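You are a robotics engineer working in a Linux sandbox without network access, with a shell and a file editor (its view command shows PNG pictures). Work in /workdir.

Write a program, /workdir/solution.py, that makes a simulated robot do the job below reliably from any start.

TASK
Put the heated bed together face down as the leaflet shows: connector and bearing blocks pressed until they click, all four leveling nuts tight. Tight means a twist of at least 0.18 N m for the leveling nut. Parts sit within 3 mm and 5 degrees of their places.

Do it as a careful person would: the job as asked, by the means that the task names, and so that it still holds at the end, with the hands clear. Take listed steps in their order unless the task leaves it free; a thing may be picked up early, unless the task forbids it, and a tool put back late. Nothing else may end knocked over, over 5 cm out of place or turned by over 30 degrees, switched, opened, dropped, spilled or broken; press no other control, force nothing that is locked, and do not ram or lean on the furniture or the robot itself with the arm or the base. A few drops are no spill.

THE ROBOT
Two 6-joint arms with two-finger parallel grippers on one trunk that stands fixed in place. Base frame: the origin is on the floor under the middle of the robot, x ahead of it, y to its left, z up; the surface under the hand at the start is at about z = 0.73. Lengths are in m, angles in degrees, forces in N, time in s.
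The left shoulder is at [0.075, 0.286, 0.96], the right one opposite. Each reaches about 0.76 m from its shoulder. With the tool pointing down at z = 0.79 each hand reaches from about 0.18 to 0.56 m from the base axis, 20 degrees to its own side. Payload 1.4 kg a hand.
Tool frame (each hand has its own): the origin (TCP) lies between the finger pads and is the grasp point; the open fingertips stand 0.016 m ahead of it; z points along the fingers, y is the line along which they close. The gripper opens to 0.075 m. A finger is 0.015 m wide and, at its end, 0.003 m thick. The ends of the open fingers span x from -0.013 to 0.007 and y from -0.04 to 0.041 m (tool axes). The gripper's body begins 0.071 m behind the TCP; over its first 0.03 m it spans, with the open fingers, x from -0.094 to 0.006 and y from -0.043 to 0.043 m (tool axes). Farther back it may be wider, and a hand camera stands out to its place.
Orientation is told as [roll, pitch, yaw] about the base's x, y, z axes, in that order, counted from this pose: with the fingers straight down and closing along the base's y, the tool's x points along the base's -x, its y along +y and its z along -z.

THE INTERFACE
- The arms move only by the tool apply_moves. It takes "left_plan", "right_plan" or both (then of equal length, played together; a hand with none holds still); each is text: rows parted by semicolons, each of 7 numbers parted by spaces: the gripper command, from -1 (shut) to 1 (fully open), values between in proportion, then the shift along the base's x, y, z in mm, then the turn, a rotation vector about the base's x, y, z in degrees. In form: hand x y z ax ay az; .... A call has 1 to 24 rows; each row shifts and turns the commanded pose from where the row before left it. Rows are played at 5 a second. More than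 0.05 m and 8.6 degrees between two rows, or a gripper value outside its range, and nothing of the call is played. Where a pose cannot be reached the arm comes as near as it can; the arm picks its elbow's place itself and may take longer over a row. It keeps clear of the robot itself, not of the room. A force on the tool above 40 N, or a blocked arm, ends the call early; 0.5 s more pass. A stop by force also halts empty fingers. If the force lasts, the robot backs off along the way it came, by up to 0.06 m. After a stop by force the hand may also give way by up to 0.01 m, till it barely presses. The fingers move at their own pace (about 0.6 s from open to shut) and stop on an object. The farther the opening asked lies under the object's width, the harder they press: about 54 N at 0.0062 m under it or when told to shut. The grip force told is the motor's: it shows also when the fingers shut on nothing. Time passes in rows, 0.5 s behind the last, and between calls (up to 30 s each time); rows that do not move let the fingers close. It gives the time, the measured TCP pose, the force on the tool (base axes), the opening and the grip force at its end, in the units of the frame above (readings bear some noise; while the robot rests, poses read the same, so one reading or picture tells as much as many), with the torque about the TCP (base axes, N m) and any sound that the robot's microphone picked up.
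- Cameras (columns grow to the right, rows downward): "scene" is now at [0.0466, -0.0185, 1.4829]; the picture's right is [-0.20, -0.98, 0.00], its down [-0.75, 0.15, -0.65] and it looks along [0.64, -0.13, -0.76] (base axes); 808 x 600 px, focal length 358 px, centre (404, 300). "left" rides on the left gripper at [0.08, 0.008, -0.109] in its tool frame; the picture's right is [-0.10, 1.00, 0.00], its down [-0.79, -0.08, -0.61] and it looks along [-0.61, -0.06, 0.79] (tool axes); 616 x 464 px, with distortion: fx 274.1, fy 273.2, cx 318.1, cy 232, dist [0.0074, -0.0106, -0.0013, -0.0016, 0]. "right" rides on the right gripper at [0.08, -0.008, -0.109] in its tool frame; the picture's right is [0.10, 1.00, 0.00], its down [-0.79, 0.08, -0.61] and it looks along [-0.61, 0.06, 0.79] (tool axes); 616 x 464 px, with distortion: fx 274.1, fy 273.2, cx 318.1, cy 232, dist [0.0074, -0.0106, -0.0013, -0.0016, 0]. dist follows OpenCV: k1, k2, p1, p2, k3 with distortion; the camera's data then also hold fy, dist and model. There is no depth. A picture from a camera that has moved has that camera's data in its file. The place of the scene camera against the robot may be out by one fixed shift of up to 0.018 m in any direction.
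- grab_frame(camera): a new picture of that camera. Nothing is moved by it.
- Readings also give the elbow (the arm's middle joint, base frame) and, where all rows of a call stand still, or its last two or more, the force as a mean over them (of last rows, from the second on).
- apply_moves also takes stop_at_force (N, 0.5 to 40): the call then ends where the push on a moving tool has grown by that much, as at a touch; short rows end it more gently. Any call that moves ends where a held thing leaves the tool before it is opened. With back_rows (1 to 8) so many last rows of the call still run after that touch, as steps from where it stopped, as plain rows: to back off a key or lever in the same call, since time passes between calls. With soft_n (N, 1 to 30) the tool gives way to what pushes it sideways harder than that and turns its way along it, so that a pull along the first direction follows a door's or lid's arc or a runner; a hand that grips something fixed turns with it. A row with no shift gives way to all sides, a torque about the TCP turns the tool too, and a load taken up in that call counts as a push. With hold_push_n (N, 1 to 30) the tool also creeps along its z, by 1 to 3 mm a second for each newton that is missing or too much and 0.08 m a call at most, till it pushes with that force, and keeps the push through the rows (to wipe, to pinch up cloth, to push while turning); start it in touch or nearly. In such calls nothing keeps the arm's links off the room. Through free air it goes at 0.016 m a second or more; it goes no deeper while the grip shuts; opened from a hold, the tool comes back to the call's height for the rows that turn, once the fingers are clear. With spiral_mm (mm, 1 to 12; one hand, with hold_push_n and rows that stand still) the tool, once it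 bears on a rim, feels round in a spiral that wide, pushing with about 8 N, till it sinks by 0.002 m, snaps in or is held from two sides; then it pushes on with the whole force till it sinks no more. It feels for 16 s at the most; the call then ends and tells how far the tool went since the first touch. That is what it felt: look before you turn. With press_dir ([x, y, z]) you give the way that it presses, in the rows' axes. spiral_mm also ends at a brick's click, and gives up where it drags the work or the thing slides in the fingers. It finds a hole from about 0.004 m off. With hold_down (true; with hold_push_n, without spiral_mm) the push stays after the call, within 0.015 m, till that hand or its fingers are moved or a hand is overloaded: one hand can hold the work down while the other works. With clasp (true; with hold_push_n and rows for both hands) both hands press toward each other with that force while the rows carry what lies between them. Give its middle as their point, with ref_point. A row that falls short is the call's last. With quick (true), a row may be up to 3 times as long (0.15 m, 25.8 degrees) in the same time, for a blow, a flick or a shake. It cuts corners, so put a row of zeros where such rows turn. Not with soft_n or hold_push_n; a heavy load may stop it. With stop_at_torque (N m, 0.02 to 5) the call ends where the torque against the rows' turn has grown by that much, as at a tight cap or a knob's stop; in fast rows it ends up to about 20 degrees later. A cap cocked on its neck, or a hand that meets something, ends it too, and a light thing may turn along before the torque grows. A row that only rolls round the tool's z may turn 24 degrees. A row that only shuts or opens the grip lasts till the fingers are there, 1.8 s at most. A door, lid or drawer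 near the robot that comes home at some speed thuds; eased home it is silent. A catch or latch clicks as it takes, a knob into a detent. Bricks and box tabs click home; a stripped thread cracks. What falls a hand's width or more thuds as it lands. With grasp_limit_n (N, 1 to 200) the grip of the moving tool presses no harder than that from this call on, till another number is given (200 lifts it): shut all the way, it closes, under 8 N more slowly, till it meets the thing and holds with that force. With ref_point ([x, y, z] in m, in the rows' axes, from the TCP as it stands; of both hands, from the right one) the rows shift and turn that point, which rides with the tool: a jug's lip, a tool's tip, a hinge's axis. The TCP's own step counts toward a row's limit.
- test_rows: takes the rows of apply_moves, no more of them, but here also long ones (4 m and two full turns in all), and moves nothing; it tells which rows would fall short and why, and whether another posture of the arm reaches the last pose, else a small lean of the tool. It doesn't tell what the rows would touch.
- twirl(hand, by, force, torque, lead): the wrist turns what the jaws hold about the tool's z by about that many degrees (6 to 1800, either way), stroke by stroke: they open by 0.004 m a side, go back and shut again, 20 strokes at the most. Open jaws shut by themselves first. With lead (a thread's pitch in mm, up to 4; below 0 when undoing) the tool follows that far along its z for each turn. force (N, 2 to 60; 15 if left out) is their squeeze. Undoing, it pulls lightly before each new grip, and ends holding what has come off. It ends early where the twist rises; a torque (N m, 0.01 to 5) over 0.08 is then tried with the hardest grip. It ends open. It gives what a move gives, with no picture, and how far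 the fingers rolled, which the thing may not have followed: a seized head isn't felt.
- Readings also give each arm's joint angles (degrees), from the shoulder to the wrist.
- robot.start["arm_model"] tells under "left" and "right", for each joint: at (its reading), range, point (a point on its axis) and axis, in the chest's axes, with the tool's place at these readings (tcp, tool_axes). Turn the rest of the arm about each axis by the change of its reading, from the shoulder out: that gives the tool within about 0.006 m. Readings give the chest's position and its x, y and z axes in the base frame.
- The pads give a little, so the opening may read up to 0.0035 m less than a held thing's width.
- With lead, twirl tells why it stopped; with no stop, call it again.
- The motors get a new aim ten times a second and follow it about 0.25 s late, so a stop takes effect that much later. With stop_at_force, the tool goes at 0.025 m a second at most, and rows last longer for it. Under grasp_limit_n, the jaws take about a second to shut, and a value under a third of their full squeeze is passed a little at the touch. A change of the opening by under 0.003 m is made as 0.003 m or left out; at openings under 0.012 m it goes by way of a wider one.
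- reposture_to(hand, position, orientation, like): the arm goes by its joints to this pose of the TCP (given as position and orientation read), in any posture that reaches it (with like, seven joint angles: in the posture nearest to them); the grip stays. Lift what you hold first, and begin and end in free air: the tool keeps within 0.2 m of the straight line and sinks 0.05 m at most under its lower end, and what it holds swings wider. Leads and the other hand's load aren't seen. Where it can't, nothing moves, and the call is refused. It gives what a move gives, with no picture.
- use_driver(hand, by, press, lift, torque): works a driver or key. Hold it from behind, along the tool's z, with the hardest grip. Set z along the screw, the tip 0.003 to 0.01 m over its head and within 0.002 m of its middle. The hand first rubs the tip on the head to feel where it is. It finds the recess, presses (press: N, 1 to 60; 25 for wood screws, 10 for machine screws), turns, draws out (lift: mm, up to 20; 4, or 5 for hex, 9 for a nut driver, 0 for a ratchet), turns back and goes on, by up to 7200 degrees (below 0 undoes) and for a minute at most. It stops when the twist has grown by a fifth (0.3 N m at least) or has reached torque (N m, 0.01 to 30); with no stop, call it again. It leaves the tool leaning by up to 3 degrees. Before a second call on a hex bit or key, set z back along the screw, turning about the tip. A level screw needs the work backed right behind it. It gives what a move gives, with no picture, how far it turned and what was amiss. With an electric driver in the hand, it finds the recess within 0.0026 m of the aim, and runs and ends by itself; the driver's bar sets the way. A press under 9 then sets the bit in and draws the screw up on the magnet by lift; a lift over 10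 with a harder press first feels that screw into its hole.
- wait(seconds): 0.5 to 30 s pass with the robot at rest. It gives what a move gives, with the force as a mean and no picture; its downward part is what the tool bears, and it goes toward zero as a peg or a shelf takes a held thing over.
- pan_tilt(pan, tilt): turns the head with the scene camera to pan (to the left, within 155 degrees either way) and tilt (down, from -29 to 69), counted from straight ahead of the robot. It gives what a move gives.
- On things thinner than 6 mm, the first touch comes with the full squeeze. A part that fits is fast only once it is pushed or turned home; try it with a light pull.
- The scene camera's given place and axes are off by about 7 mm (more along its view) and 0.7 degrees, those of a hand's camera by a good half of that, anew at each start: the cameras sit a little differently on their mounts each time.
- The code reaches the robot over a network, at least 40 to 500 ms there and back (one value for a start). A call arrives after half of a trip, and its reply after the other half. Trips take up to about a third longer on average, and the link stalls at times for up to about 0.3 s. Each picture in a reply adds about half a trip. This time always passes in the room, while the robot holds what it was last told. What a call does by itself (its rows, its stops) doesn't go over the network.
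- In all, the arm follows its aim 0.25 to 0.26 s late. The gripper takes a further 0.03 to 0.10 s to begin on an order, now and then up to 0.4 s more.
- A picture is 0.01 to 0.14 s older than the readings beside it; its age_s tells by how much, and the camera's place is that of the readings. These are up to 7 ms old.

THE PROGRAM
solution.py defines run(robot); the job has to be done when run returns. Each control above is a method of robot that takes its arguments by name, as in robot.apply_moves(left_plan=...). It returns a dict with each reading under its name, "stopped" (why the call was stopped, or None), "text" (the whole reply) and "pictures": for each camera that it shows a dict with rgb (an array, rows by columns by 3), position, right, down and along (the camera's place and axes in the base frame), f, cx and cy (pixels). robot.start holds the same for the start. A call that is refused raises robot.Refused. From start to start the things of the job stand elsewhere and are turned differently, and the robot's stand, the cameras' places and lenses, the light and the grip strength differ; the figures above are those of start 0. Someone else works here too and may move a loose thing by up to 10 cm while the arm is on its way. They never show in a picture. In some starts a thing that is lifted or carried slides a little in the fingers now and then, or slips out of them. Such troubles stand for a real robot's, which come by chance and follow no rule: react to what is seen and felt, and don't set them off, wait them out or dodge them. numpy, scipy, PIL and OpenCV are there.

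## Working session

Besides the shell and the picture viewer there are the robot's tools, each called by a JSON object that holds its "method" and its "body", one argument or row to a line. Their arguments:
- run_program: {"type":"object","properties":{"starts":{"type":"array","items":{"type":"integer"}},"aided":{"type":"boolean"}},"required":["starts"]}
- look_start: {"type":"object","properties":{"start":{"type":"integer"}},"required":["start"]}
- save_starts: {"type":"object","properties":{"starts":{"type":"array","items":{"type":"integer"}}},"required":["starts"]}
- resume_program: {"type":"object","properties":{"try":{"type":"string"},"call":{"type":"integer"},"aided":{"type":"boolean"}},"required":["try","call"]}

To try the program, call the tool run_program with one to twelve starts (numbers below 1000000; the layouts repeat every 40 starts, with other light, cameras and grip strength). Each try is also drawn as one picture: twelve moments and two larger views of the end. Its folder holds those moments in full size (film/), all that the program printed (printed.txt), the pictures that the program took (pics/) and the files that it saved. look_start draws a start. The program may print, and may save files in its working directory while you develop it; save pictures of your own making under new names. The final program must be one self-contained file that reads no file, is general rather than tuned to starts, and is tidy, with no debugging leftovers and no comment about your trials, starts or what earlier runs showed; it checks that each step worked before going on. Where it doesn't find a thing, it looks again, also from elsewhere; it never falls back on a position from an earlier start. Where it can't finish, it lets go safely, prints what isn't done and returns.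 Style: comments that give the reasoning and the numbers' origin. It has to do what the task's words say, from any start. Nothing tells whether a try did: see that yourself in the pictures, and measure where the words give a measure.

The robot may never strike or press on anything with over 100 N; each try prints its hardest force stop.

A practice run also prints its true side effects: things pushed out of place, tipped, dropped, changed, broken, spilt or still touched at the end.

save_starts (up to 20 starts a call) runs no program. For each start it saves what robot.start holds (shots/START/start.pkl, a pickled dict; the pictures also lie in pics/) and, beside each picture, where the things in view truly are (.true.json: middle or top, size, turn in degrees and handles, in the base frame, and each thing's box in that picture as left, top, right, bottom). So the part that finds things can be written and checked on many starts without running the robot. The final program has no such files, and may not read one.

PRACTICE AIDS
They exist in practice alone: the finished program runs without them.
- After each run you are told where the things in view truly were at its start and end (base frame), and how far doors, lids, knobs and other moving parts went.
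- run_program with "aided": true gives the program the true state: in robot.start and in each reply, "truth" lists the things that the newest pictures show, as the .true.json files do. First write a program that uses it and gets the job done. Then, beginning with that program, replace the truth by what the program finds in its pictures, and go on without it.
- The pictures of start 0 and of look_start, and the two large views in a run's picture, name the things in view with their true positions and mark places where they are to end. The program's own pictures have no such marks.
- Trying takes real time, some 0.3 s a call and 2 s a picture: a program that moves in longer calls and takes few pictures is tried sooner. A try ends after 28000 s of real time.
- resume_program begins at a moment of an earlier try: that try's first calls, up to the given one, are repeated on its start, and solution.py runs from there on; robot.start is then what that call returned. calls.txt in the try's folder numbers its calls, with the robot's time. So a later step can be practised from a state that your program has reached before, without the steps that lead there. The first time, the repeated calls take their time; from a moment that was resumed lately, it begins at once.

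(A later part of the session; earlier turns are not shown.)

```bash
cd /workdir; cat src/10_geometry.py src/15_parts.py src/17_camera.py
```

```text
import collections
import contextlib
import functools
import itertools
import math
import re

import cv2
import numpy as np
from scipy.spatial import ConvexHull

MM = 1e-3
rad, deg = np.radians, np.degrees
UP = np.array([0.0, 0.0, 1.0])


class Trouble(Exception):
    """A step did not work out; the text says which and why."""


# ---------------------------------------------------------------------------
# Poses. A pose is a 4 x 4 matrix; a small motion is (shift, rotation vector).
# ---------------------------------------------------------------------------

def rot_x(a):
    c, s = math.cos(a), math.sin(a)
    return np.array([[1, 0, 0], [0, c, -s], [0, s, c]])


def rot_y(a):
    c, s = math.cos(a), math.sin(a)
    return np.array([[c, 0, s], [0, 1, 0], [-s, 0, c]])


def rot_z(a):
    c, s = math.cos(a), math.sin(a)
    return np.array([[c, -s, 0], [s, c, 0], [0, 0, 1]])


def rot(vector):
    return cv2.Rodrigues(np.array(vector, float))[0]


def rotvec(R):
    v = 0.5 * np.array([R[2, 1] - R[1, 2], R[0, 2] - R[2, 0], R[1, 0] - R[0, 1]])
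    s, c = norm(v), 0.5 * (R[0, 0] + R[1, 1] + R[2, 2] - 1)
    if s < 1e-4:
        return v if c > 0 else cv2.Rodrigues(np.array(R))[0].ravel()
    return v * (math.atan2(s, c) / s)


def norm(v):
    return math.sqrt(np.dot(v, v))


def unit(v):
    return v / (np.linalg.norm(v, axis=-1, keepdims=True) + 1e-12)


def pose(R=None, p=(0, 0, 0)):
    T = np.eye(4)
    if R is not None:
        T[:3, :3] = R
    T[:3, 3] = p
    return T


def inverse(T):
    return pose(T[:3, :3].T, -T[:3, :3].T @ T[:3, 3])


def apply(T, points):
    return np.asarray(points) @ T[:3, :3].T + T[:3, 3]


def shifted(T, shift):
    T = np.array(T)
    T[..., :3, 3] += shift
    return T


def turned(T, R, centre):
    """T after the rotation R about that point."""
    return pose(R, centre - R @ centre) @ T


def moved(T, step):
    """T after a small motion about its own origin, given in the outer axes."""
    return pose(rot(step[3:]) @ T[:3, :3], T[:3, 3] + step[:3])


def difference(T, start):
    """The motion that takes start to T (the inverse of moved)."""
    return np.concatenate([T[:3, 3] - start[:3, 3], rotvec(T[:3, :3] @ start[:3, :3].T)])


def heading(T):
    return math.atan2(T[1, 0], T[0, 0])


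def angle_between(a, b):
    return math.acos(min(1.0, max(-1.0, np.dot(a, b) / (norm(a) * norm(b)))))


def turn_onto(a, b):
    """The shortest rotation that takes direction a to direction b."""
    return rot(unit(np.cross(a, b)) * angle_between(a, b))


# ---------------------------------------------------------------------------
# Shapes: unions of convex solids, with the edges that a picture shows of them.
# ---------------------------------------------------------------------------

class Shape:
    """All sizes in mm. boxes: (x0, x1, y0, y1, z0, z1); rods: upright cylinders (x, y, r, z0, z1);
    rings and lines: drawn on a face, as (centre, r, axis) and (start, end). step: between edge points."""

    def __init__(self, boxes=(), rods=(), rings=(), lines=(), step=1.5):
        self.rods, self.step = np.array(rods, float).reshape(-1, 5) * MM, step * MM
        circle = np.array([(math.cos(a), math.sin(a)) for a in np.arange(16) * np.pi / 8])
        solids = [list(itertools.product(b[:2], b[2:4], b[4:])) for b in boxes]
        solids += [[(x + r * c, y + r * s, z) for c, s in circle for z in ends] for x, y, r, *ends in rods]
        self.solids = [np.array(s, float) * MM for s in solids]
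        self.corners = np.vstack(self.solids)
        self.centre = 0.5 * (self.corners.min(0) + self.corners.max(0))
        self.radius = np.linalg.norm(self.corners - self.centre, axis=1).max()
        planes = [np.unique(ConvexHull(s).equations.round(7), axis=0) for s in self.solids]
        most = max(map(len, planes))
        self.planes = np.array([p[np.arange(most) % len(p)] for p in planes])
        samples = [self.box_edges(np.reshape(b, (3, 2)) * MM) for b in boxes]
        circles = [((x, y, z), r, 2) for x, y, r, *ends in rods for z in ends] + list(rings)
        samples += [self.circle(np.array(c) * MM, r * MM, axis) for c, r, axis in circles]
        for a, b in np.array(lines) * MM:
            samples += [np.r_[a + unit(b - a) * t, unit(b - a)] for t in self.spread(0, norm(b - a))]
        self.points, self.tangents = np.hsplit(np.vstack(samples), 2)

    def spread(self, a, b):
        n = max(1, int((b - a) / self.step + 0.3))
        return a + (b - a) * (np.arange(n) + 0.5) / n

    def box_edges(self, box):
        """Points and tangents on a box's edges, where the whole shape really has a crease."""
        out = []
        for along in range(3):
            u, v = (along + 1) % 3, (along + 2) % 3
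            for a, b in itertools.product(box[u], box[v]):
                t = self.spread(*box[along])
                rows = np.zeros((len(t), 6))
                rows[:, along], rows[:, u], rows[:, v], rows[:, 3 + along] = t, a, b, 1
                filled = sum(self.distance(rows[:, :3] + 0.2 * MM * (i * np.eye(3)[u] + j * np.eye(3)[v])) < 0
                             for i in (-1, 1) for j in (-1, 1))
                out.append(rows[filled % 2 == 1])
        return np.vstack(out)

    def circle(self, centre, r, axis):
        n = max(14, int(2 * np.pi * r / self.step))
        a = np.arange(n)[:, None] * 2 * np.pi / n
        u, v = np.eye(3)[(axis + 1) % 3], np.eye(3)[(axis + 2) % 3]
        return np.hstack([centre + r * (np.cos(a) * u + np.sin(a) * v), np.cos(a) * v - np.sin(a) * u])

    def edges(self, eye):
        """The fixed edges and the outlines of the rods as seen from eye."""
        points, tangents = [self.points], [self.tangents]
        for x, y, r, z0, z1 in self.rods:
            towards = math.atan2(eye[1] - y, eye[0] - x)
            half = math.acos(min(1.0, r / max(1e-6, math.hypot(eye[0] - x, eye[1] - y))))
            z = self.spread(z0, z1)
            for a in (towards - half, towards + half):
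                points.append(np.c_[np.full(len(z), x + r * math.cos(a)), np.full(len(z), y + r * math.sin(a)), z])
                tangents.append(np.tile(UP, (len(z), 1)))
        return np.vstack(points), np.vstack(tangents)

    def heights(self, points):
        return self.planes[..., :3] @ np.transpose(points) + self.planes[..., 3:]

    def distance(self, points):
        """How far points lie outside the shape (a little less off its corners); below 0 inside."""
        return self.heights(points).max(1).min(0)

    def hides(self, points, eye, grow):
        """Whether the shape, grown by that much, stands between the points and the eye."""
        a, b = self.heights(points) - grow, self.heights([eye]) - grow
        cut = a / np.where(np.abs(a - b) < 1e-12, 1e-12, a - b)
        enters = np.where(a > 0, np.where(b > 0, 2.0, cut), 0.0).max(1)
        leaves = np.where((a <= 0) & (b > 0), cut, 1.0).min(1)
        return (enters < leaves).any(0)


# ---------------------------------------------------------------------------
# The things of the job, in mm, measured by fitting edges in close-up pictures.
# A part's origin is under its middle (the relief's: under its stud hole), as it
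# stands in the assembly. The plate's origin is the middle of its upper face,
# with the socket towards +y. The board's +y points away from the robot.
# ---------------------------------------------------------------------------

# Heights are counted from the plate, which the cameras measure best; the table is "at about 0.73".
TABLE_Z, BOARD_Z, PLATE_Z = 0.730, 0.742, 0.748
STUDS = [(-55, 55), (55, 55), (55, -55), (-55, -55)]
SOCKET = (5, 60)
BOARD = Shape([(-350, 350, -150, 150, -12, 0)], step=20)
BOARD_HALF = BOARD.corners[:, :2].max(0)
PLATE = Shape([(-75, 75, -75, 75, -6, 0), (-5.75, 15.75, 53, 67, 0, 7.3)],
              [(x, y, 2.7, 0, 31) for x, y in STUDS] + [(-32, 55, 2.5, 0, 7)], step=4)
# The leaflet leans back from a foot 60 mm behind the board.
LEAFLET = Shape([(-350, 350, 200, 400, -12, 80), (-350, 350, 240, 400, -12, 260)], step=100)
# The two rails on which the carriage waits, in its axes.
RAILS = Shape([(x - 5, x + 5, -32, 32, -9, -0.5) for x in (-29, 29)], step=20)


class Kind:
    """A kind of part. rests: the ways it can lie, as turns from upright. period: the turn about its upright
    after which it looks the same, 0 if it is round. spot: its radius as a spot of colour on the table.
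    holds: where it can be pinched: the turn of the closing line from its y, its width there, and points in
    the middle between the pads, each with a cost for being a poorer one."""

    def __init__(self, name, count, shape, rests, period, spot, holds):
        self.name, self.count, self.shape, self.period, self.spot = name, count, shape, rad(period), spot * MM
        self.rests, self.holds = [rot(rad(r)) for r in rests], holds


def spacer_shape(height):
    return Shape(rods=[(0, 0, 8, 0, height)], rings=[((0, 0, z), 2.8, 2) for z in (0, height)])


UPRIGHT, OVER, ON_X, ON_Y = (0, 0, 0), (180, 0, 0), (0, 90, 0), (90, 0, 0)
RELIEF = Kind("strain relief", 1,
              Shape([(-9, 32, -8, 8, 0, 4.8), (13.6, 30.5, 8, 38, 0, 4), (13.6, 16, 8, 38, 0, 13),
                     (28.1, 30.5, 8, 38, 0, 13)],
                    rings=[((x, 0, z), 2.8, 2) for x in (0, 23) for z in (0, 4.8)], step=2),
              [UPRIGHT, (0, 100, 0), (153, 0, 0), OVER, ON_Y, (-90, 0, 0)], 360, 18,
              [(90, 16.9, {(22, 17, 8): 0, (22, 23, 8): 0.3, (22, 30, 7): 1}),
               (0, 16, {(-2, 0, 5): 0.5, (2, 0, 5): 0.5})])
CONNECTOR = Kind("connector", 1,
                 Shape([(-9, 9, -6, 6, 7, 20), (-7.85, 7.85, -4.5, 4.5, 0, 7)],
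                       rings=[((x, 0, 20), 1.8, 2) for x in (-4.2, 4.2)], step=1.3),
                 [UPRIGHT, OVER, ON_X, ON_Y], 180, 11,
                 [(0, 12, {(0, 0, 15): 0}), (90, 18, {(0, 0, 15): 0, (0, -2.5, 14): 0.4, (0, 2.5, 14): 0.4})])
SHORT_SPACER = Kind("short spacer", 1, spacer_shape(13), [UPRIGHT, ON_Y], 0, 9, [(0, 16, {(0, 0, 7.5): 0})])
TALL_SPACER = Kind("tall spacer", 3, spacer_shape(18), [UPRIGHT, ON_Y], 0, 10,
                   [(0, 16, {(0, 0, 9): 0, (0, 0, 12): 0.1})])
CARRIAGE = Kind("carriage", 1,
                Shape([(44, 66, -66, 66, 0, 4), (-66, -44, -66, 66, 0, 4), (-44, 44, -22, 22, 0, 4)],
                      [(x, y, 2, 4, 10) for x in (-22, 22) for y in (-10, 10)],
                      [((x, y, 4), 2.9, 2) for x, y in STUDS], step=4),
                [UPRIGHT], 180, 0,
                [(0, 44, {(0, 0, 3): 0}), (90, 22, {(x, y, 3): 1.5 for x in (-55, 55) for y in (-42, 42)})])
SEAM = [(13, 16, 6), (-13, 16, 6), (-13, -16, 6), (13, -16, 6)]
BLOCK = Kind("bearing block", 2,
             Shape([(-13, 13, -16, 16, 0, 25)], rings=[((0, y, 16), r, 1) for y in (-16.4, 16.4) for r in (4, 7.5)],
                   lines=list(zip(SEAM, SEAM[1:] + SEAM[:1])), step=2),
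             [UPRIGHT, OVER, ON_X, ON_Y], 180, 17, [(0, 32, {(0, 0, 14): 0}), (90, 26, {(0, 0, 14): 0})])
NUT = Kind("leveling nut", 4,
           Shape(rods=[(0, 0, 19, 3, 12.4), (0, 0, 7, 0, 3)], rings=[((0, 0, 12.6), r, 2) for r in (2.5, 4.9)], step=2),
           [UPRIGHT, OVER, ON_Y], 0, 19, [(0, 38, {(0, 0, 7.7): 0, (0, 0, 9.5): 0.4})])
KINDS = (RELIEF, CONNECTOR, SHORT_SPACER, TALL_SPACER, CARRIAGE, BLOCK, NUT)


class Part:
    def __init__(self, kind, T):
        self.kind, self.pose = kind, T
        self.raised, self.tight = 0.0, False  # of a nut: how high it still is on its thread, and whether it is tight

    @property
    def centre(self):
        return apply(self.pose, self.kind.shape.centre)


def lowest(kind, T):
    return apply(T, kind.shape.corners)[:, 2].min()


def highest(kind, T):
    return apply(T, kind.shape.corners)[:, 2].max()


def finger(opening, side):
    """The corners of one finger, in mm: 3 mm thick at its tip, 26 mm at its root on the camera's side."""
    return np.array([(x, side * (opening / MM / 2 + y), z) for x, z, thick in
                     ((6.5, 16, 3), (-7, 16, 3), (6.5, -58, 26), (-94, -58, 9)) for y in (0, thick)])


@functools.lru_cache(None)
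def gripper_points(opening_mm):
    """Points on the skin of the hand, close together near the fingertips; and for each, how far it has to keep
    from things beside it and below it. That grows by 4 in 100 from the tips, for a lean of 2 degrees, and
    beyond the fingers also makes up for the gaps between the points."""
    points = []
    for side in (1, -1):
        corners = finger(opening_mm * MM, side)
        for z in (16, 13, 10, 6, 2, -3, -9, -16, -24, -34, -46, -58):
            share = (16 - z) / 74
            near = corners[0:2] + share * (corners[4:6] - corners[0:2])
            far = corners[2:4] + share * (corners[6:8] - corners[2:4])
            points += [a + t * (b - a) for a, b in zip(near, far) for t in np.linspace(0, 1, 3 + int(6 * share))]
    on_fingers = len(points)
    points += itertools.product(np.linspace(-94, 6, 5), np.linspace(-45, 45, 4), (-62, -101))  # body
    points += itertools.product((-76, -12), (-32, 32), (-140, -200))                           # wrist
    camera = rot_y(rad(-38))  # a 30 mm cube behind the lens, which sits 8 mm to one side or the other
    points += [camera @ p + (80, 0, -109) for p in itertools.product((-16, 16), (-25, 0, 25), (1, -32))]
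    points = np.array(points, float)
    lean = 0.04 * np.maximum(np.hypot(points[:, 0], points[:, 2] - 16) - 7, 0)
    beyond = np.arange(len(points)) >= on_fingers
    return points * MM, (lean + 8 * beyond) * MM, (1.2 + lean + 2 * beyond) * MM


# ---------------------------------------------------------------------------
# Pictures.
# ---------------------------------------------------------------------------

def sample(image, pixels, smooth=cv2.INTER_LINEAR):
    """The image's values at an array of pixels of any shape."""
    flat = np.asarray(pixels, np.float32).reshape(-1, 2)
    padded = np.resize(flat, (len(flat) // 1024 + 1, 1024, 2)) if len(flat) > 1024 else flat[None]
    if not len(flat):
        return np.zeros(np.shape(pixels)[:-1] + image.shape[2:], image.dtype)
    values = cv2.remap(image, padded, None, smooth, borderMode=cv2.BORDER_REPLICATE)
    return values.reshape((-1,) + image.shape[2:])[:len(flat)].reshape(np.shape(pixels)[:-1] + image.shape[2:])


def blurred(image, sigma):
    return cv2.GaussianBlur(image, (0, 0), sigma)


def ramp(value, zero, one):
    return np.clip((value - zero) / (one - zero), 0, 1)


class View:
    """A picture, its lens, and the camera's pose (x right, y down, z along the view)."""

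    def __init__(self, picture):
        self.picture = np.asarray(picture["rgb"], np.uint8)
        self.focal = np.array([picture["f"], picture.get("fy", picture["f"])])
        self.centre = np.array([picture["cx"], picture["cy"]]) - 0.5  # pixel 0 is centred on 0.5 there
        self.distortion = picture.get("dist", (0, 0, 0, 0, 0))
        u, _, v = np.linalg.svd(np.array([picture["right"], picture["down"], picture["along"]]).T)
        self.pose = pose(u @ v, picture["position"])
        self.free = np.zeros(self.picture.shape[:2], np.uint8)  # 1 where neither border nor finger is
        self.free[3:-3, 3:-3] = 1

    @property
    @functools.lru_cache(3)  # keeping these for every picture would take a great deal of memory
    def rgb(self):
        return self.picture.astype(np.float32)

    @property
    def eye(self):
        return self.pose[:3, 3]

    def lens(self, local):
        """Pixels of points given in the camera's axes. Points far off to the side stay outside the picture."""
        depth = np.maximum(local[..., 2], 1e-4)
        x, y = np.clip(local[..., 0] / depth, -1.7, 1.7), np.clip(local[..., 1] / depth, -1.7, 1.7)
        k1, k2, p1, p2, k3 = self.distortion
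        rr = x * x + y * y
        k = 1 + rr * (k1 + rr * (k2 + rr * k3))
        return np.stack([x * k + 2 * p1 * x * y + p2 * (rr + 2 * x * x),
                         y * k + 2 * p2 * x * y + p1 * (rr + 2 * y * y)], -1) * self.focal + self.centre

    def project(self, points):
        return self.lens((np.asarray(points) - self.eye) @ self.pose[:3, :3])

    def shows(self, pixels):
        return sample(self.free, pixels, cv2.INTER_NEAREST) > 0

    def pixel_size(self, point):
        return norm(point - self.eye) / self.focal[0]

    def cover(self, points, margin):
        """Marks the outline of a convex solid, with a margin in pixels, as hiding what is behind it."""
        hull = cv2.convexHull(self.project(points).round().astype(np.int32))
        cv2.fillConvexPoly(self.free, hull, 0)
        cv2.polylines(self.free, [hull], True, 0, 2 * margin + 1)

    def greenness(self):
        """About 0.2 to 0.5 on the board, about 0 on all that is black, grey or white."""
        r, g, b = cv2.split(blurred(self.rgb, 0.8))
        return (g - np.maximum(r, b)) / (g + 10)

    @property
    @functools.lru_cache(3)
    def colours(self):
        """log(red / green), log(blue / green) and log(brightness), each less the board's own, which takes
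        out the colour cast and the exposure. Grey comes to lie at 0.45, 0.22."""
        r, g, b = cv2.split(np.log(blurred(self.rgb, 0.7) + 5))
        channels, board = (r - g, b - g, np.maximum(np.maximum(r, g), b)), self.greenness() > 0.12
        if board.sum() < 500:
            return channels[0] + 0.45, channels[1] + 0.22, channels[2] - math.log(120)
        # The cutting mat is darker and less red than the board, hence a little above the median.
        return [c - np.float32(np.percentile(c[board][::7], share)) for c, share in zip(channels, (60, 55, 60))]

    def tint(self, kind):
        """For each pixel, 0 to 1: how far it has this kind's colour."""
        red, blue, light = self.colours
        if kind is RELIEF:
            return ramp(blue - 0.3 * red, 0.3, 0.6)
        if kind is SHORT_SPACER:
            return ramp(red, 0.85, 1.3) * ramp(blue + 0.15 * red, -0.2, 0.1)
        if kind is TALL_SPACER:
            return ramp(red, 0.45, 0.75) * ramp(blue + 0.15 * red, -0.08, -0.35)
        if kind is BLOCK:
            return ramp(blue - 0.15 * red, -0.1, -0.22) * ramp(red, 0.35, 0.15)
        grey = ramp(red, 0.15, 0.32) * ramp(red, 1.0, 0.75) * ramp(blue, 0.6, 0.42)
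        if kind is NUT:
            return grey * ramp(light, 0.25, -0.25)
        if kind is CARRIAGE:
            return grey * ramp(light, -0.6, -0.3)
        return grey * ramp(blue, -0.05, 0.08) * ramp(light, 0.0, 0.4)
```

```bash
cd /workdir; cat src/20_arm.py src/30_plate.py
```

```text
# ---------------------------------------------------------------------------
# The arm. Sizes and ranges are those of robot.start["arm_model"]. The six joints
# are: swing, shoulder, elbow, wrist pitch, wrist side and roll.
# ---------------------------------------------------------------------------

SIDES = ("left", "right")
ARM_BASE = {"left": np.array([0.06, 0.3, 0.96]), "right": np.array([0.06, -0.3, 0.96])}
SHOULDER_OUT, UPPER_ARM, WRIST_LINK = 0.02, 0.264, 0.074
FOREARM, ELBOW_BEND = math.hypot(0.245, 0.06), math.atan2(0.06, 0.245)
WRIST_TO_TCP = np.array([0.044, 0.0, 0.1663])
POINTING_DOWN = np.diag([-1.0, 1.0, -1.0])
# The ranges less some 5 degrees, which commands need to overcome friction; the elbow
# also keeps 18 degrees from being straight, where a pose no longer tells the joints.
JOINT_LOW, JOINT_HIGH = rad([-140, -80, 32, -82, -82, -113]), rad([140, 112, 165, 82, 82, 113])
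LINK_MASSES = (1.47, 0.98, 0.47, 0.4, 0.75)  # kg, typical of such an arm; only their ratios matter
RESERVE = rad([3, 3, 12, 4, 4, 4])  # how far corrections may go beyond the ranges that are planned with
FULL_OPENING = 75 * MM


def chain(side, q):
    """The tool's pose, and each joint's axis and a point on it."""
    swing = rot_z(q[0])
    shoulder = ARM_BASE[side] + swing[:, 0] * SHOULDER_OUT
    elbow = shoulder + (swing @ rot_y(q[1]))[:, 2] * UPPER_ARM
    pitch = elbow + (swing @ rot_y(q[1] + q[2] - ELBOW_BEND))[:, 2] * FOREARM
    pitched = swing @ rot_y(q[1] + q[2] + q[3] - np.pi)
    wrist = pitch - pitched[:, 2] * WRIST_LINK
    leaned = pitched @ rot_x(q[4])
    R = leaned @ rot_z(q[5]) @ POINTING_DOWN
    axes = np.array([UP, swing[:, 1], swing[:, 1], swing[:, 1], pitched[:, 0], leaned[:, 2]])
    return pose(R, wrist + R @ WRIST_TO_TCP), axes, np.array([ARM_BASE[side], shoulder, elbow, pitch, wrist, wrist])


def jacobian(side, q):
    T, axes, points = chain(side, q)
    return np.vstack([np.cross(axes, T[:3, 3] - points).T, axes.T])


def joints_for(side, T):
    """The joints that give a pose, or each of an array of poses, elbow up; not numbers where it is too far away."""
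    x, y, z = (T[..., :3, 3] - T[..., :3, :3] @ WRIST_TO_TCP - ARM_BASE[side]).T
    swing, R = np.arctan2(y, x), (T[..., :3, :3] @ POINTING_DOWN).T
    ahead, across = np.cos(swing) * R[:, 0] + np.sin(swing) * R[:, 1], np.cos(swing) * R[:, 1] - np.sin(swing) * R[:, 0]
    pitch, lean = np.arctan2(ahead[2], R[2, 2]), -np.arcsin(np.clip(across[2], -1, 1))
    r, z = np.hypot(x, y) - SHOULDER_OUT + WRIST_LINK * np.sin(pitch), z + WRIST_LINK * np.cos(pitch)
    c = (r * r + z * z - UPPER_ARM ** 2 - FOREARM ** 2) / (2 * UPPER_ARM * FOREARM)
    bend = np.arccos(np.where(np.abs(c) <= 1, c, np.nan))
    shoulder = np.arctan2(r, z) - np.arctan2(FOREARM * np.sin(bend), UPPER_ARM + FOREARM * c)
    elbow = bend + ELBOW_BEND
    return np.array([swing, shoulder, elbow, pitch + np.pi - shoulder - elbow, lean, np.arctan2(*across[:2])]).T


def weight_torques(side, q):
    """The torque that the arm's own weight puts on each joint."""
    T, axes, points = chain(side, q)
    centres = [*(points[1:4] + points[2:5]) / 2, points[4], points[4] + T[:3, :3] @ (0.01, 0, 0.07)]
    torques = np.zeros(6)
    for last, (mass, centre) in enumerate(zip(LINK_MASSES, centres), 2):
        arm = centre - points[:last]
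        torques[:last] += 9.81 * mass * (arm[:, 0] * axes[:last, 1] - arm[:, 1] * axes[:last, 0])
    return torques


def read_tool(side, reply):
    roll, pitch, yaw = rad(reply[side + "_orientation"])
    return pose(rot_z(yaw) @ rot_y(pitch) @ rot_x(roll) @ POINTING_DOWN, reply[side + "_position"])


def read_joints(side, reply):
    """Joints and pose are both told rounded (0.1 degree, 0.1 mm); together they tell the joints finer."""
    j, sign = rad(reply[side + "_joint angles"]), 1 if side == "right" else -1
    q = np.array([sign * j[0], j[1], j[3], j[4], -sign * (j[5] - np.pi / 2), -sign * j[6]])
    weight = np.array([rad(0.04) / (0.1 * MM)] * 3 + [0.8] * 3)
    J, gap = jacobian(side, q) * weight[:, None], difference(read_tool(side, reply), chain(side, q)[0]) * weight
    return q + np.linalg.solve(J.T @ J + np.eye(6), J.T @ gap)


# The links are not quite where the motors tell. What is unknown about that, as one vector for each arm:
OFFSET, SAG, PLAY, STAND, MOUNT = (slice(i, i + 6) for i in range(0, 30, 6))
ARM_GUESS = np.concatenate([np.zeros(6),                                # each joint's zero
                            rad([0, 0.04, 0.04, 0.28, 0.8, 0]),         # its sag for 1 N m
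                            rad([0.18, 0.07, 0.02, 0.02, 0.08, 0.03]),  # half its play
                            rad([0, 0, 0, 0, -0.8, 0]),                 # how the robot stands
                            np.zeros(6)])                               # how the camera sits
ARM_DOUBT = np.concatenate([rad([0.8, 0.8, 0.8, 2.5, 2.5, 2.5]),
                            rad([1e-4, 0.02, 0.03, 0.1, 0.3, 1e-4]),
                            rad([0.08, 0.05, 0.04, 0.04, 0.06, 0.04]),
                            [5 * MM, 5 * MM, 10 * MM], rad([0.4, 0.6, 1e-3]),
                            [3 * MM, 3 * MM, 6 * MM], rad([0.4, 0.4, 0.4])])

# Dry friction, per joint: by LAG a moving joint trails its command when it comes to rest. A joint at
# rest does not follow small commands at all, but a pulse of one row moves it by
# PULSE_GAIN * (height - PULSE_FLOOR), give or take PULSE_SCATTER. That allows steps of half a mm.
LAG = rad([0.25, 1.3, 0.9, 0.8, 0.5, 0.6])
STIFFNESS = np.array([80, 80, 80, 10, 10, 10])  # N m for each radian between command and joint
PULSE_FLOOR = rad([0.8, 2.45, 1.6, 1.1, 0.9, 1.0])
PULSE_GAIN = np.array([0.4, 0.55, 0.5, 0.36, 0.32, 0.33])
PULSE_SCATTER = rad([0.1, 0.11, 0.25, 0.09, 0.04, 0.08])


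def quietest_step(J, miss):
    """The step against this miss by those joints that promise the least error: each one that is moved adds its
    scatter, and a small lean of the tool is a good price for a quiet wrist joint doing a big one's work."""
    levers, best = (J * J).sum(0), (np.inf, None)
    for used in (list(c) for n in range(1, 6) for c in itertools.combinations((0, 2, 3, 4, 5), n)):
        step = np.zeros(6)
        step[used] = np.linalg.solve(J[:, used].T @ J[:, used] + np.diag(0.02 * levers[used]), J[:, used].T @ miss)
        error = ((miss - J @ step) ** 2).sum() + (levers * (PULSE_SCATTER ** 2 + 0.04 * step ** 2))[used].sum()
        best = min(best, (error, step), key=lambda b: b[0])
    return best[1]


class Arm:
    """One arm: its readings, its command, and what is known about where it truly is."""

    def __init__(self, robot, side):
        self.robot, self.side, self.errors = robot, side, ARM_GUESS.copy()
        self.reply = robot.start
        self.q, self.slack = read_joints(side, robot.start), np.zeros(6)
        self.command, self.grip = read_tool(side, robot.start), 1.0
        self.mount = inverse(self.command) @ View(robot.start["pictures"][side]).pose
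        # Each for turning back and forth, as they differ; both are learnt on the way.
        self.lag, self.floor = np.array([LAG, LAG]), np.array([PULSE_FLOOR, PULSE_FLOOR])
        self.sounds, self.calibrated, self.adrift = [], False, False

    def reading(self, name):
        return self.reply[f"{self.side}_{name}"]

    @property
    def opening(self):
        return self.reading("opening")

    def state(self, q=None):
        """All that the true pose depends on besides the errors."""
        q = self.q if q is None else q
        return q, weight_torques(self.side, q), self.slack

    def stand(self, errors):
        return moved(pose(p=ARM_BASE[self.side]), errors[STAND]) @ pose(p=-ARM_BASE[self.side])

    def tool(self, state=None, errors=None):
        """Where the tool truly is."""
        q, torques, slack = state or self.state()
        e = self.errors if errors is None else errors
        return self.stand(e) @ chain(self.side, q + e[OFFSET] + e[SAG] * torques - e[PLAY] * slack)[0]

    def camera(self, state=None, errors=None):
        e = self.errors if errors is None else errors
        return self.tool(state, e) @ self.mount @ moved(np.eye(4), e[MOUNT])

    def joints(self, T):
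        """The readings at which the tool is truly at T, sag and play aside. T may be an array of poses."""
        return joints_for(self.side, inverse(self.stand(self.errors)) @ T) - self.errors[OFFSET]

    def solve(self, T, spare=0.0):
        """The readings at which the tool is truly at T, play aside; None if that is out of reach."""
        q = self.joints(T)
        if not ((q > JOINT_LOW + spare) & (q < JOINT_HIGH - spare)).all():
            return None
        return q - self.errors[SAG] * weight_torques(self.side, q)

    def reach(self, T):
        q = self.solve(T, -RESERVE)
        if q is None:
            raise Trouble(f"the {self.side} hand does not reach {T[:3, 3].round(2)}")
        return q

    def note(self, reply, way=()):
        """Takes a reply in. way: the joints passed, which tell on which side of its play each joint ends."""
        q = read_joints(self.side, reply)
        play = np.maximum(self.errors[PLAY], rad(0.01))
        for step in np.diff([self.q, *way, q], axis=0):
            self.slack = np.clip(self.slack + step / play, -1, 1)
        self.q, self.reply = q, reply
        self.sounds += re.findall("snap|click|pop|crack", " ".join(re.findall("heard:.*", reply["text"])))

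    def play(self, commands, way=(), **options):
        """Plays joint commands as rows. True if all ran; else the command is set anew where the arm is."""
        rows = []
        for q in commands:
            T = chain(self.side, q)[0]
            step = difference(T, self.command)
            parts = int(max(norm(step[:3]) / 0.049, norm(step[3:]) / rad(8.5))) + 1
            rows += [np.r_[self.grip, step[:3] / MM / parts, deg(step[3:]) / parts]] * parts
            self.command = T
        for first in range(0, len(rows), 24):
            plan = ";".join(" ".join(f"{v:.5f}" for v in row) for row in rows[first:first + 24])
            reply = self.robot.apply_moves(**{self.side + "_plan": plan}, **options)
            self.note(reply, way if first + 24 >= len(rows) and not reply["stopped"] else ())
            if reply["stopped"]:
                self.command, self.adrift = read_tool(self.side, reply), True
                return False
        return True

    def anchor(self, q):
        """Rows are steps from the robot's own command, which it shifts after a stop or a row that fell short.
        Only reposture_to sets it outright. For free air."""
        self.command = chain(self.side, q)[0]
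        R = self.command[:3, :3] @ POINTING_DOWN
        angles = deg([math.atan2(R[2, 1], R[2, 2]), -math.asin(R[2, 0]), heading(R)])
        self.note(self.robot.reposture_to(hand=self.side, position=self.command[:3, 3].tolist(),
                                          orientation=angles.tolist()))
        self.adrift = False

    def trailing(self, lead):
        """By how much the joints trail when they move forth (1) or back (-1)."""
        return lead * np.where(lead > 0, self.lag[1], self.lag[0])

    def glide(self, way, free=False, **options):
        """Runs through these joints, one a row. The commands lead by the lag, so that the arm keeps to the way.
        free: nothing is touched, so what the joints fall short by tells their lag."""
        way = np.array([*way, way[-1]])
        lead, run, commands = np.zeros(6), np.zeros(6), []
        for step, q in zip(np.diff([self.q, *way], axis=0), way):
            lead, run = np.clip(lead + step / rad(0.25), -1, 1), np.where(run * step < 0, 0, run) + step
            commands.append(q + self.trailing(lead))
        done = self.play(commands, way[:-3], **options)
        short = (way[-1] - self.q) * np.sign(run)
        if done and free and not self.adrift and np.abs(short).max() < rad(1.5):
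            learnt = (run > 0).astype(int), np.arange(6)
            self.lag[learnt] = np.clip(self.lag[learnt] + 0.3 * short * (np.abs(run) > rad(1.5)), 0, 2.5 * LAG)
        P('glide', self.side, done, free, deg(short), deg(run), file='glides')  #D
        return done

    def pulse(self, step):
        """Moves the joints by about that step (2 degrees at most) and leaves the motors without strain."""
        start, slack, up, active = self.q, self.slack, (step > 0).astype(int), step != 0
        floor = self.floor[up, np.arange(6)]
        if not self.play([start, start + np.sign(step) * floor + step / PULSE_GAIN, start]):
            return False
        self.slack = np.where(active, self.slack, slack)  # what the other joints' readings did is noise
        # Friction differs with posture and load, so the floor is set right by what came of the pulse.
        done = (self.q - start) * np.sign(step)
        short = np.where(done < rad(0.03), np.maximum(np.abs(step), rad(0.15)), np.abs(step) - done) / PULSE_GAIN
        trust = 0.4 / (1 + np.abs(step) / rad(0.5))
        self.floor[up, np.arange(6)] = np.clip(floor + active * trust * short, 0.4 * PULSE_FLOOR, 2.4 * PULSE_FLOOR)
        return True

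    def levers(self, point):
        """How each joint moves a point given in the tool's axes."""
        J = jacobian(self.side, self.q)
        J[:3] += np.cross(J[3:].T, self.tool()[:3, :3] @ point).T
        return J

    def gap(self, T, point):
        """The motion from where the tool is to T, as that of a point given in the tool's axes."""
        return difference(T @ pose(p=point), self.tool() @ pose(p=point))

    def aim(self, T, point, within, heights, pulses=8):
        """Pulses the tool to a place between these heights over T, from which the shoulder alone brings it to T.
        A single joint's way is the only one that friction cannot bend. within: the allowed miss across, in
        lean and in turn. True if that was reached."""
        scale = np.array(within)[[0, 0, 0, 1, 1, 2]]
        for left in range(pulses, -1, -1):
            J, gap = self.levers(point), self.gap(T, point)
            lowered = (np.eye(6) - np.outer(J[:, 1], np.eye(6)[2]) / J[2, 1]) / scale[:, None]
            miss, step = lowered @ gap, np.zeros(6)
            if max(norm(miss[:2]), norm(miss[3:5]), abs(miss[5])) > 1:
                step = quietest_step(lowered @ J, miss)
                step += np.maximum(self.errors[PLAY], 0) * (np.sign(step) - self.slack) * (step != 0)
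            height = J[2] @ step - gap[2]
            if not heights[0] < height < heights[1]:
                step[1] = (np.mean(heights) - height) / J[2, 1]
            if not step.any():
                return True
            if not left or not self.pulse(step * min(1.0, rad(2) / np.abs(step).max())):
                return False

    def lower(self, depth, point):
        """Lets the shoulder alone take the point down by that much, or press with 0.4 N for each mm left.
        The first row goes further, to break the joint loose."""
        shoulder, lag = np.eye(6)[1], self.lag[1, 1]
        command = self.q + shoulder * (lag - depth / self.levers(point)[2, 1])
        self.play([command + shoulder * max(0, self.q[1] + lag + LAG[1] - command[1]), command, command])
        return command

    def wobble(self, command, size, twist):
        """The soft wrist joints strain round in a circle about the command, twice. A part that bears on the
        flank of a round tip slides downhill more easily than uphill, so this works it onto the peg."""
        turns = np.arange(12) * np.pi / 3
        sway = np.c_[np.zeros((12, 3)), np.cos(turns), np.sin(turns), np.sin(turns / 2)]
        self.play([*(command + sway * (LAG + (0, 0, 0, size, 0.7 * size, twist))), command])

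    def strain(self, force, point):
        """How far the command has to be ahead of the joints to bear straight down at the point with that force:
        by what each joint's spring needs for its share, and by its friction."""
        torques = -force * self.levers(point)[2]
        return torques / STIFFNESS + self.trailing(np.clip(torques / (LAG * STIFFNESS), -1, 1))

    def set_opening(self, opening, squeeze=None):
        """Works the fingers while the arm stands still; four rows, as they take 0.6 s and may begin late."""
        self.grip = float(np.clip(2 * opening / FULL_OPENING - 1, -1, 1))
        self.play([self.q] * 4, **({"grasp_limit_n": squeeze} if squeeze else {}))


# ---------------------------------------------------------------------------
# The plate as a gauge. Its bright rim is a square of known size, so each picture
# of it tells where the camera is. A Kalman filter learns from that both where the
# plate lies and by how much each arm's readings are off.
# ---------------------------------------------------------------------------

RIM_HALF = 74 * MM  # to the middle of the bright line, which is 2 mm wide
RIM_OUT = np.repeat([rot_z(k * np.pi / 2)[:, 0] for k in range(4)], 48, axis=0)
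RIM_ALONG = np.cross(UP, RIM_OUT)
RIM = RIM_OUT * RIM_HALF + RIM_ALONG * np.tile(np.linspace(-70, 70, 48), 4)[:, None] * MM
# What the arm's model leaves unexplained in a camera's pose.
POSE_NOISE = np.diag([(0.2 * MM) ** 2] * 3 + [rad(0.08) ** 2] * 3)


def plate_contrast(view, poses, sigma):
    """For poses of the plate in the camera's axes: how far it is colourless inside and board or table outside."""
    green, value = view.greenness(), view.rgb.max(2)
    board = ramp(green, 0.05, 0.15)
    level = np.median(value[green > 0.15]) if (green > 0.15).any() else 100.0
    ground = blurred(np.maximum(board, ramp(value / level, 1.0, 1.3)).astype(np.float32), sigma)
    rim, out = RIM[2::4], RIM_OUT[2::4]
    points = np.vstack([rim - 5 * MM * out, rim + 7 * MM * out - 6 * MM * UP])
    pixels = view.lens(points @ poses[:, :3, :3].transpose(0, 2, 1) + poses[:, None, :3, 3])
    seen, level = view.shows(pixels), sample(ground, pixels)
    return ((level[:, len(rim):] - level[:, :len(rim)]) * (seen[:, len(rim):] & seen[:, :len(rim)])).mean(1)


def search_plate(view):
    """The plate's pose, but for quarter turns, from a picture of the whole table; and how clearly it shows."""
    def best(xs, ys, turns):
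        poses = np.array([pose(rot_z(turn), (x, y, PLATE_Z)) for turn in turns for x in xs for y in ys])
        scores = plate_contrast(view, inverse(view.pose) @ poses, 1.5)
        return poses[scores.argmax()], scores.max()

    T, _ = best(np.arange(0.25, 0.78, 0.01), np.arange(-0.4, 0.4, 0.01), rad(np.arange(0, 90, 10)))
    near = np.arange(-5, 6) * 2 * MM
    return best(T[0, 3] + near, T[1, 3] + near, heading(T) + rad(np.arange(-8, 9, 2)))


def socket_side(view, T):
    """A score for each quarter turn of T: the white lettering lies opposite the white socket."""
    x, y = np.meshgrid(np.arange(-28, 28.1, 1.0), np.arange(50, 66, 1.0))
    strip = np.stack([x, y, 0 * x], -1).reshape(-1, 3) * MM
    ends = np.abs(strip[:, 0]) > 18 * MM
    white, scores = view.rgb.min(2), []
    for k in range(4):
        turned = T @ pose(rot_z(k * np.pi / 2))
        socket = sample(white, view.project(apply(turned, strip + 6 * MM * UP)))
        letters = sample(white, view.project(apply(turned, -strip)))
        scores.append(socket[~ends].mean() - socket[ends].mean() + letters[ends].mean())
    return np.array(scores)


def rim_points(view, T, reach, hidden):
    """Looks for the bright line within reach (pixels) of where T puts it: model points, pixels, normals."""
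    pixels = view.lens(apply(T, RIM))
    normals = unit(view.lens(apply(T, RIM + MM * RIM_ALONG)) - pixels) @ [[0, -1], [1, 0]]
    across = ((view.lens(apply(T, RIM + MM * RIM_OUT)) - pixels) * normals).sum(1)
    normals *= np.sign(across)[:, None]
    s = np.arange(-reach - 7, reach + 7.01, 0.25)
    profiles = sample(view.rgb[..., ::2].min(2), pixels[:, None] + normals[:, None] * s[:, None], cv2.INTER_CUBIC)
    slope = np.gradient(cv2.GaussianBlur(profiles, (9, 1), 1.5), axis=1)
    half = np.round(np.clip(np.abs(across), 0.9, 5) * 4).astype(int)[:, None]
    middles, rows = np.flatnonzero(np.abs(s) <= reach), np.arange(len(RIM))[:, None]
    strength = np.minimum(slope[rows, middles - half], -1.5 * slope[rows, middles + half])
    middle, offset = middles[strength.argmax(1)][:, None], 0
    for sign in (1, -1):  # the line's middle lies halfway between its rising and its falling flank
        window = middle - sign * half + np.arange(-3, 4)
        peak = window[rows, (sign * slope[rows, window]).argmax(1)[:, None]]
        a, b, c = (sign * slope[rows, peak + np.arange(-1, 2)]).T
        offset += (s[peak[:, 0]] + 0.25 * np.clip(0.5 * (a - c) / np.minimum(a - 2 * b + c, -1e-6), -1, 1)) / 2
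    visible = view.shows(pixels) & ~hidden
    found = visible & (strength.max(1) > 1)
    return RIM[found], (pixels + normals * offset[:, None])[found], normals[found], visible.sum()


def fit_pose(expected, doubt, step, groups, sigma, rounds=3):
    """Robust Gauss-Newton for the small motion of a thing from its expected pose, with covariance doubt.
    groups: (view, camera from outer axes, model points, pixels, normals). Gives motion, covariance, residuals."""
    prior = np.linalg.inv(doubt)
    for _ in range(rounds):
        T, rows, gaps = moved(expected, step), [], []
        for view, into, points, pixels, normals in groups:
            arms = points @ T[:3, :3].T
            local = apply(into, arms + T[:3, 3])
            gaps.append(((view.lens(local) - pixels) * normals).sum(1))
            n = normals * view.focal / local[:, 2:]
            pull = np.c_[n, -(n * local[:, :2]).sum(1) / local[:, 2]] @ into[:3, :3]
            rows.append(np.hstack([pull, np.cross(arms, pull)]))
        J, gaps = np.vstack(rows), np.concatenate(gaps)
        weights = (0.7 * sigma * (1 + (gaps / sigma) ** 2)) ** -2
        covariance = np.linalg.inv(J.T @ (J * weights[:, None]) + prior)
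        step = step - covariance @ (J.T @ (weights * gaps) + prior @ step)
    return step, covariance, gaps


def draw_plate(view, expected, doubt):
    """Where the plate is too uncertain to look for a thin line: draws poses, and narrows down on those that
    fit the colours. Gives the plate's motion from its expected pose."""
    random, step, spread = np.random.default_rng(0), np.zeros(6), doubt
    for sigma in (8, 6, 4, 3, 2, 2):
        steps = step + random.normal(size=(600, 6)) @ np.linalg.cholesky(spread * 2).T
        scores = plate_contrast(view, np.array([moved(expected, s) for s in steps]), sigma)
        scores -= 0.002 * (steps @ np.linalg.inv(doubt) * steps).sum(1)
        elite = steps[np.argsort(-scores)[:25]]
        step, spread = elite.mean(0), np.cov(elite.T) + 0.02 * spread
    return step


def rim_hidden(T, covers):
    """The rim points that the camera sees at under 15 degrees (they glare) or behind one of the covers,
    which are (shape, pose on the plate). T: the plate in the camera's axes."""
    eye = inverse(T)[:3, 3]
    hidden = unit(eye - RIM)[:, 2] < math.sin(rad(15))
    for shape, place in covers:
        hidden |= shape.hides(apply(inverse(place), RIM), apply(inverse(place), eye), 1.5 * MM)
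    return hidden


def fit_plate(view, expected, doubt, covers, carriage, step, widest):
    """Fits the rim, beginning at that motion from its expected pose (camera's axes). A carriage that is in place
    hides much of the rim but is as good a gauge itself; carriage is its pose on the plate, or None. Gives the
    motion, its covariance, and the numbers of edge points that agree and that should be visible."""
    hidden = rim_hidden(moved(expected, step), covers)
    sight = carriage is not None and Sight(view, CARRIAGE, [c for c in covers if c[0] is not CARRIAGE.shape])
    for reach, sigma in ((widest, 0.4 * widest), (0.6 * widest, 0.2 * widest), (3, 0.7), (2, 0.35)):
        *found, visible = rim_points(view, moved(expected, step), reach, hidden)
        groups = [(view, np.eye(4), *found)]
        if sight:  # its edges are less sharp, so every second point will do
            view.pose = inverse(moved(expected, step))
            points, pixels, normals = (a[::2] for a in sight.edge_points(carriage, reach)[2:])
            groups.append((view, np.eye(4), apply(carriage, points), pixels, normals))
            visible += len(points)
        step, covariance, gaps = fit_pose(expected, doubt, step, groups, sigma)
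    return step, covariance, (np.abs(gaps) < np.where(np.arange(len(gaps)) < len(found[0]), 0.5, 0.8)).sum(), visible


class Gauge:
    """The filter. Its state: the errors of the left arm, of the right arm, and the plate's x, y and turn."""

    def __init__(self, arms, plate):
        self.arms, self.plate = arms, plate
        self.forget()

    def forget(self):
        self.covariance = np.diag(np.r_[ARM_DOUBT, ARM_DOUBT, 0, 0, 0] ** 2)
        self.loosen(12 * MM, rad(3))

    def loosen(self, shift, turn):
        """The plate may have been moved by about that much."""
        self.covariance[-3:, -3:] += np.diag([shift ** 2, shift ** 2, turn ** 2])

    def update(self, arm, view, covers=(), carriage=None, strained=False):
        """Learns from a hand camera's picture and sets the picture's pose. Gives the number of edge points that
        were used: 0 if too few are in view, None if the plate is not where it should be."""
        def seen_from_camera(change):
            plate = moved(self.plate, np.array([change[-3], change[-2], 0, 0, 0, change[-1]]))
            return inverse(arm.camera(view.state, arm.errors + change[:30])) @ plate

        expected = seen_from_camera(np.zeros(33))
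        first = 30 * SIDES.index(arm.side)
        C = np.zeros((6, 63))
        C[:, np.r_[first:first + 30, 60:63]] = np.transpose(
            [difference(seen_from_camera(change), expected) for change in np.eye(33) * 1e-6]) / 1e-6
        lever = np.eye(6)  # the camera's own small turns show as shifts of the plate
        lever[:3, 3:] = np.cross(expected[:3, 3] - (0, 0, 0.13), np.eye(3))
        doubt = C @ self.covariance @ C.T + lever @ POSE_NOISE @ lever.T * (60 if strained else 1)
        view.pose = self.plate @ inverse(expected)
        in_view = (view.shows(view.lens(apply(expected, RIM))) & ~rim_hidden(expected, covers)).sum()
        if carriage is not None:
            in_view += view.shows(view.lens(apply(expected @ carriage, CARRIAGE.shape.points))).sum() // 5
        if in_view < 30 or norm(expected[:3, 3]) > 0.5:
            return 0
        blur = math.sqrt(np.trace(doubt[:3, :3])) * view.focal[0] / norm(expected[:3, 3])  # in pixels
        fit = functools.partial(fit_plate, view, expected, doubt, covers, carriage)
        fits = [fit(np.zeros(6), np.clip(3 * blur, 4, 10))]
        if blur > 3 and fits[0][2] < max(0.8 * fits[0][3], 100):
            fits.append(fit(draw_plate(view, expected, doubt), 10))
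        step, covariance, agree, visible = max(fits, key=lambda result: result[2])
        P(arm.side, arm.reply['time'], 'S' * strained, carriage is not None, in_view, agree, visible, 'blur', blur, 'chi', step @ np.linalg.solve(doubt, step), mmdeg(step), file='gauge')  #D
        if agree < max(0.5 * visible, 15) or step @ np.linalg.solve(doubt, step) > 90:
            view.pose = self.plate @ inverse(expected)
            return None
        if strained:
            view.pose = self.plate @ inverse(moved(expected, step))
            return agree
        gain = self.covariance @ C.T @ np.linalg.inv(doubt)
        change = gain @ step
        self.covariance -= gain @ (doubt - covariance) @ gain.T
        self.covariance = (self.covariance + self.covariance.T) / 2
        for i, side in enumerate(SIDES):
            self.arms[side].errors += change[30 * i:30 * i + 30]
        self.plate = moved(self.plate, np.array([change[-3], change[-2], 0, 0, 0, change[-1]]))
        view.pose = self.plate @ inverse(moved(expected, step))
        return agree
```

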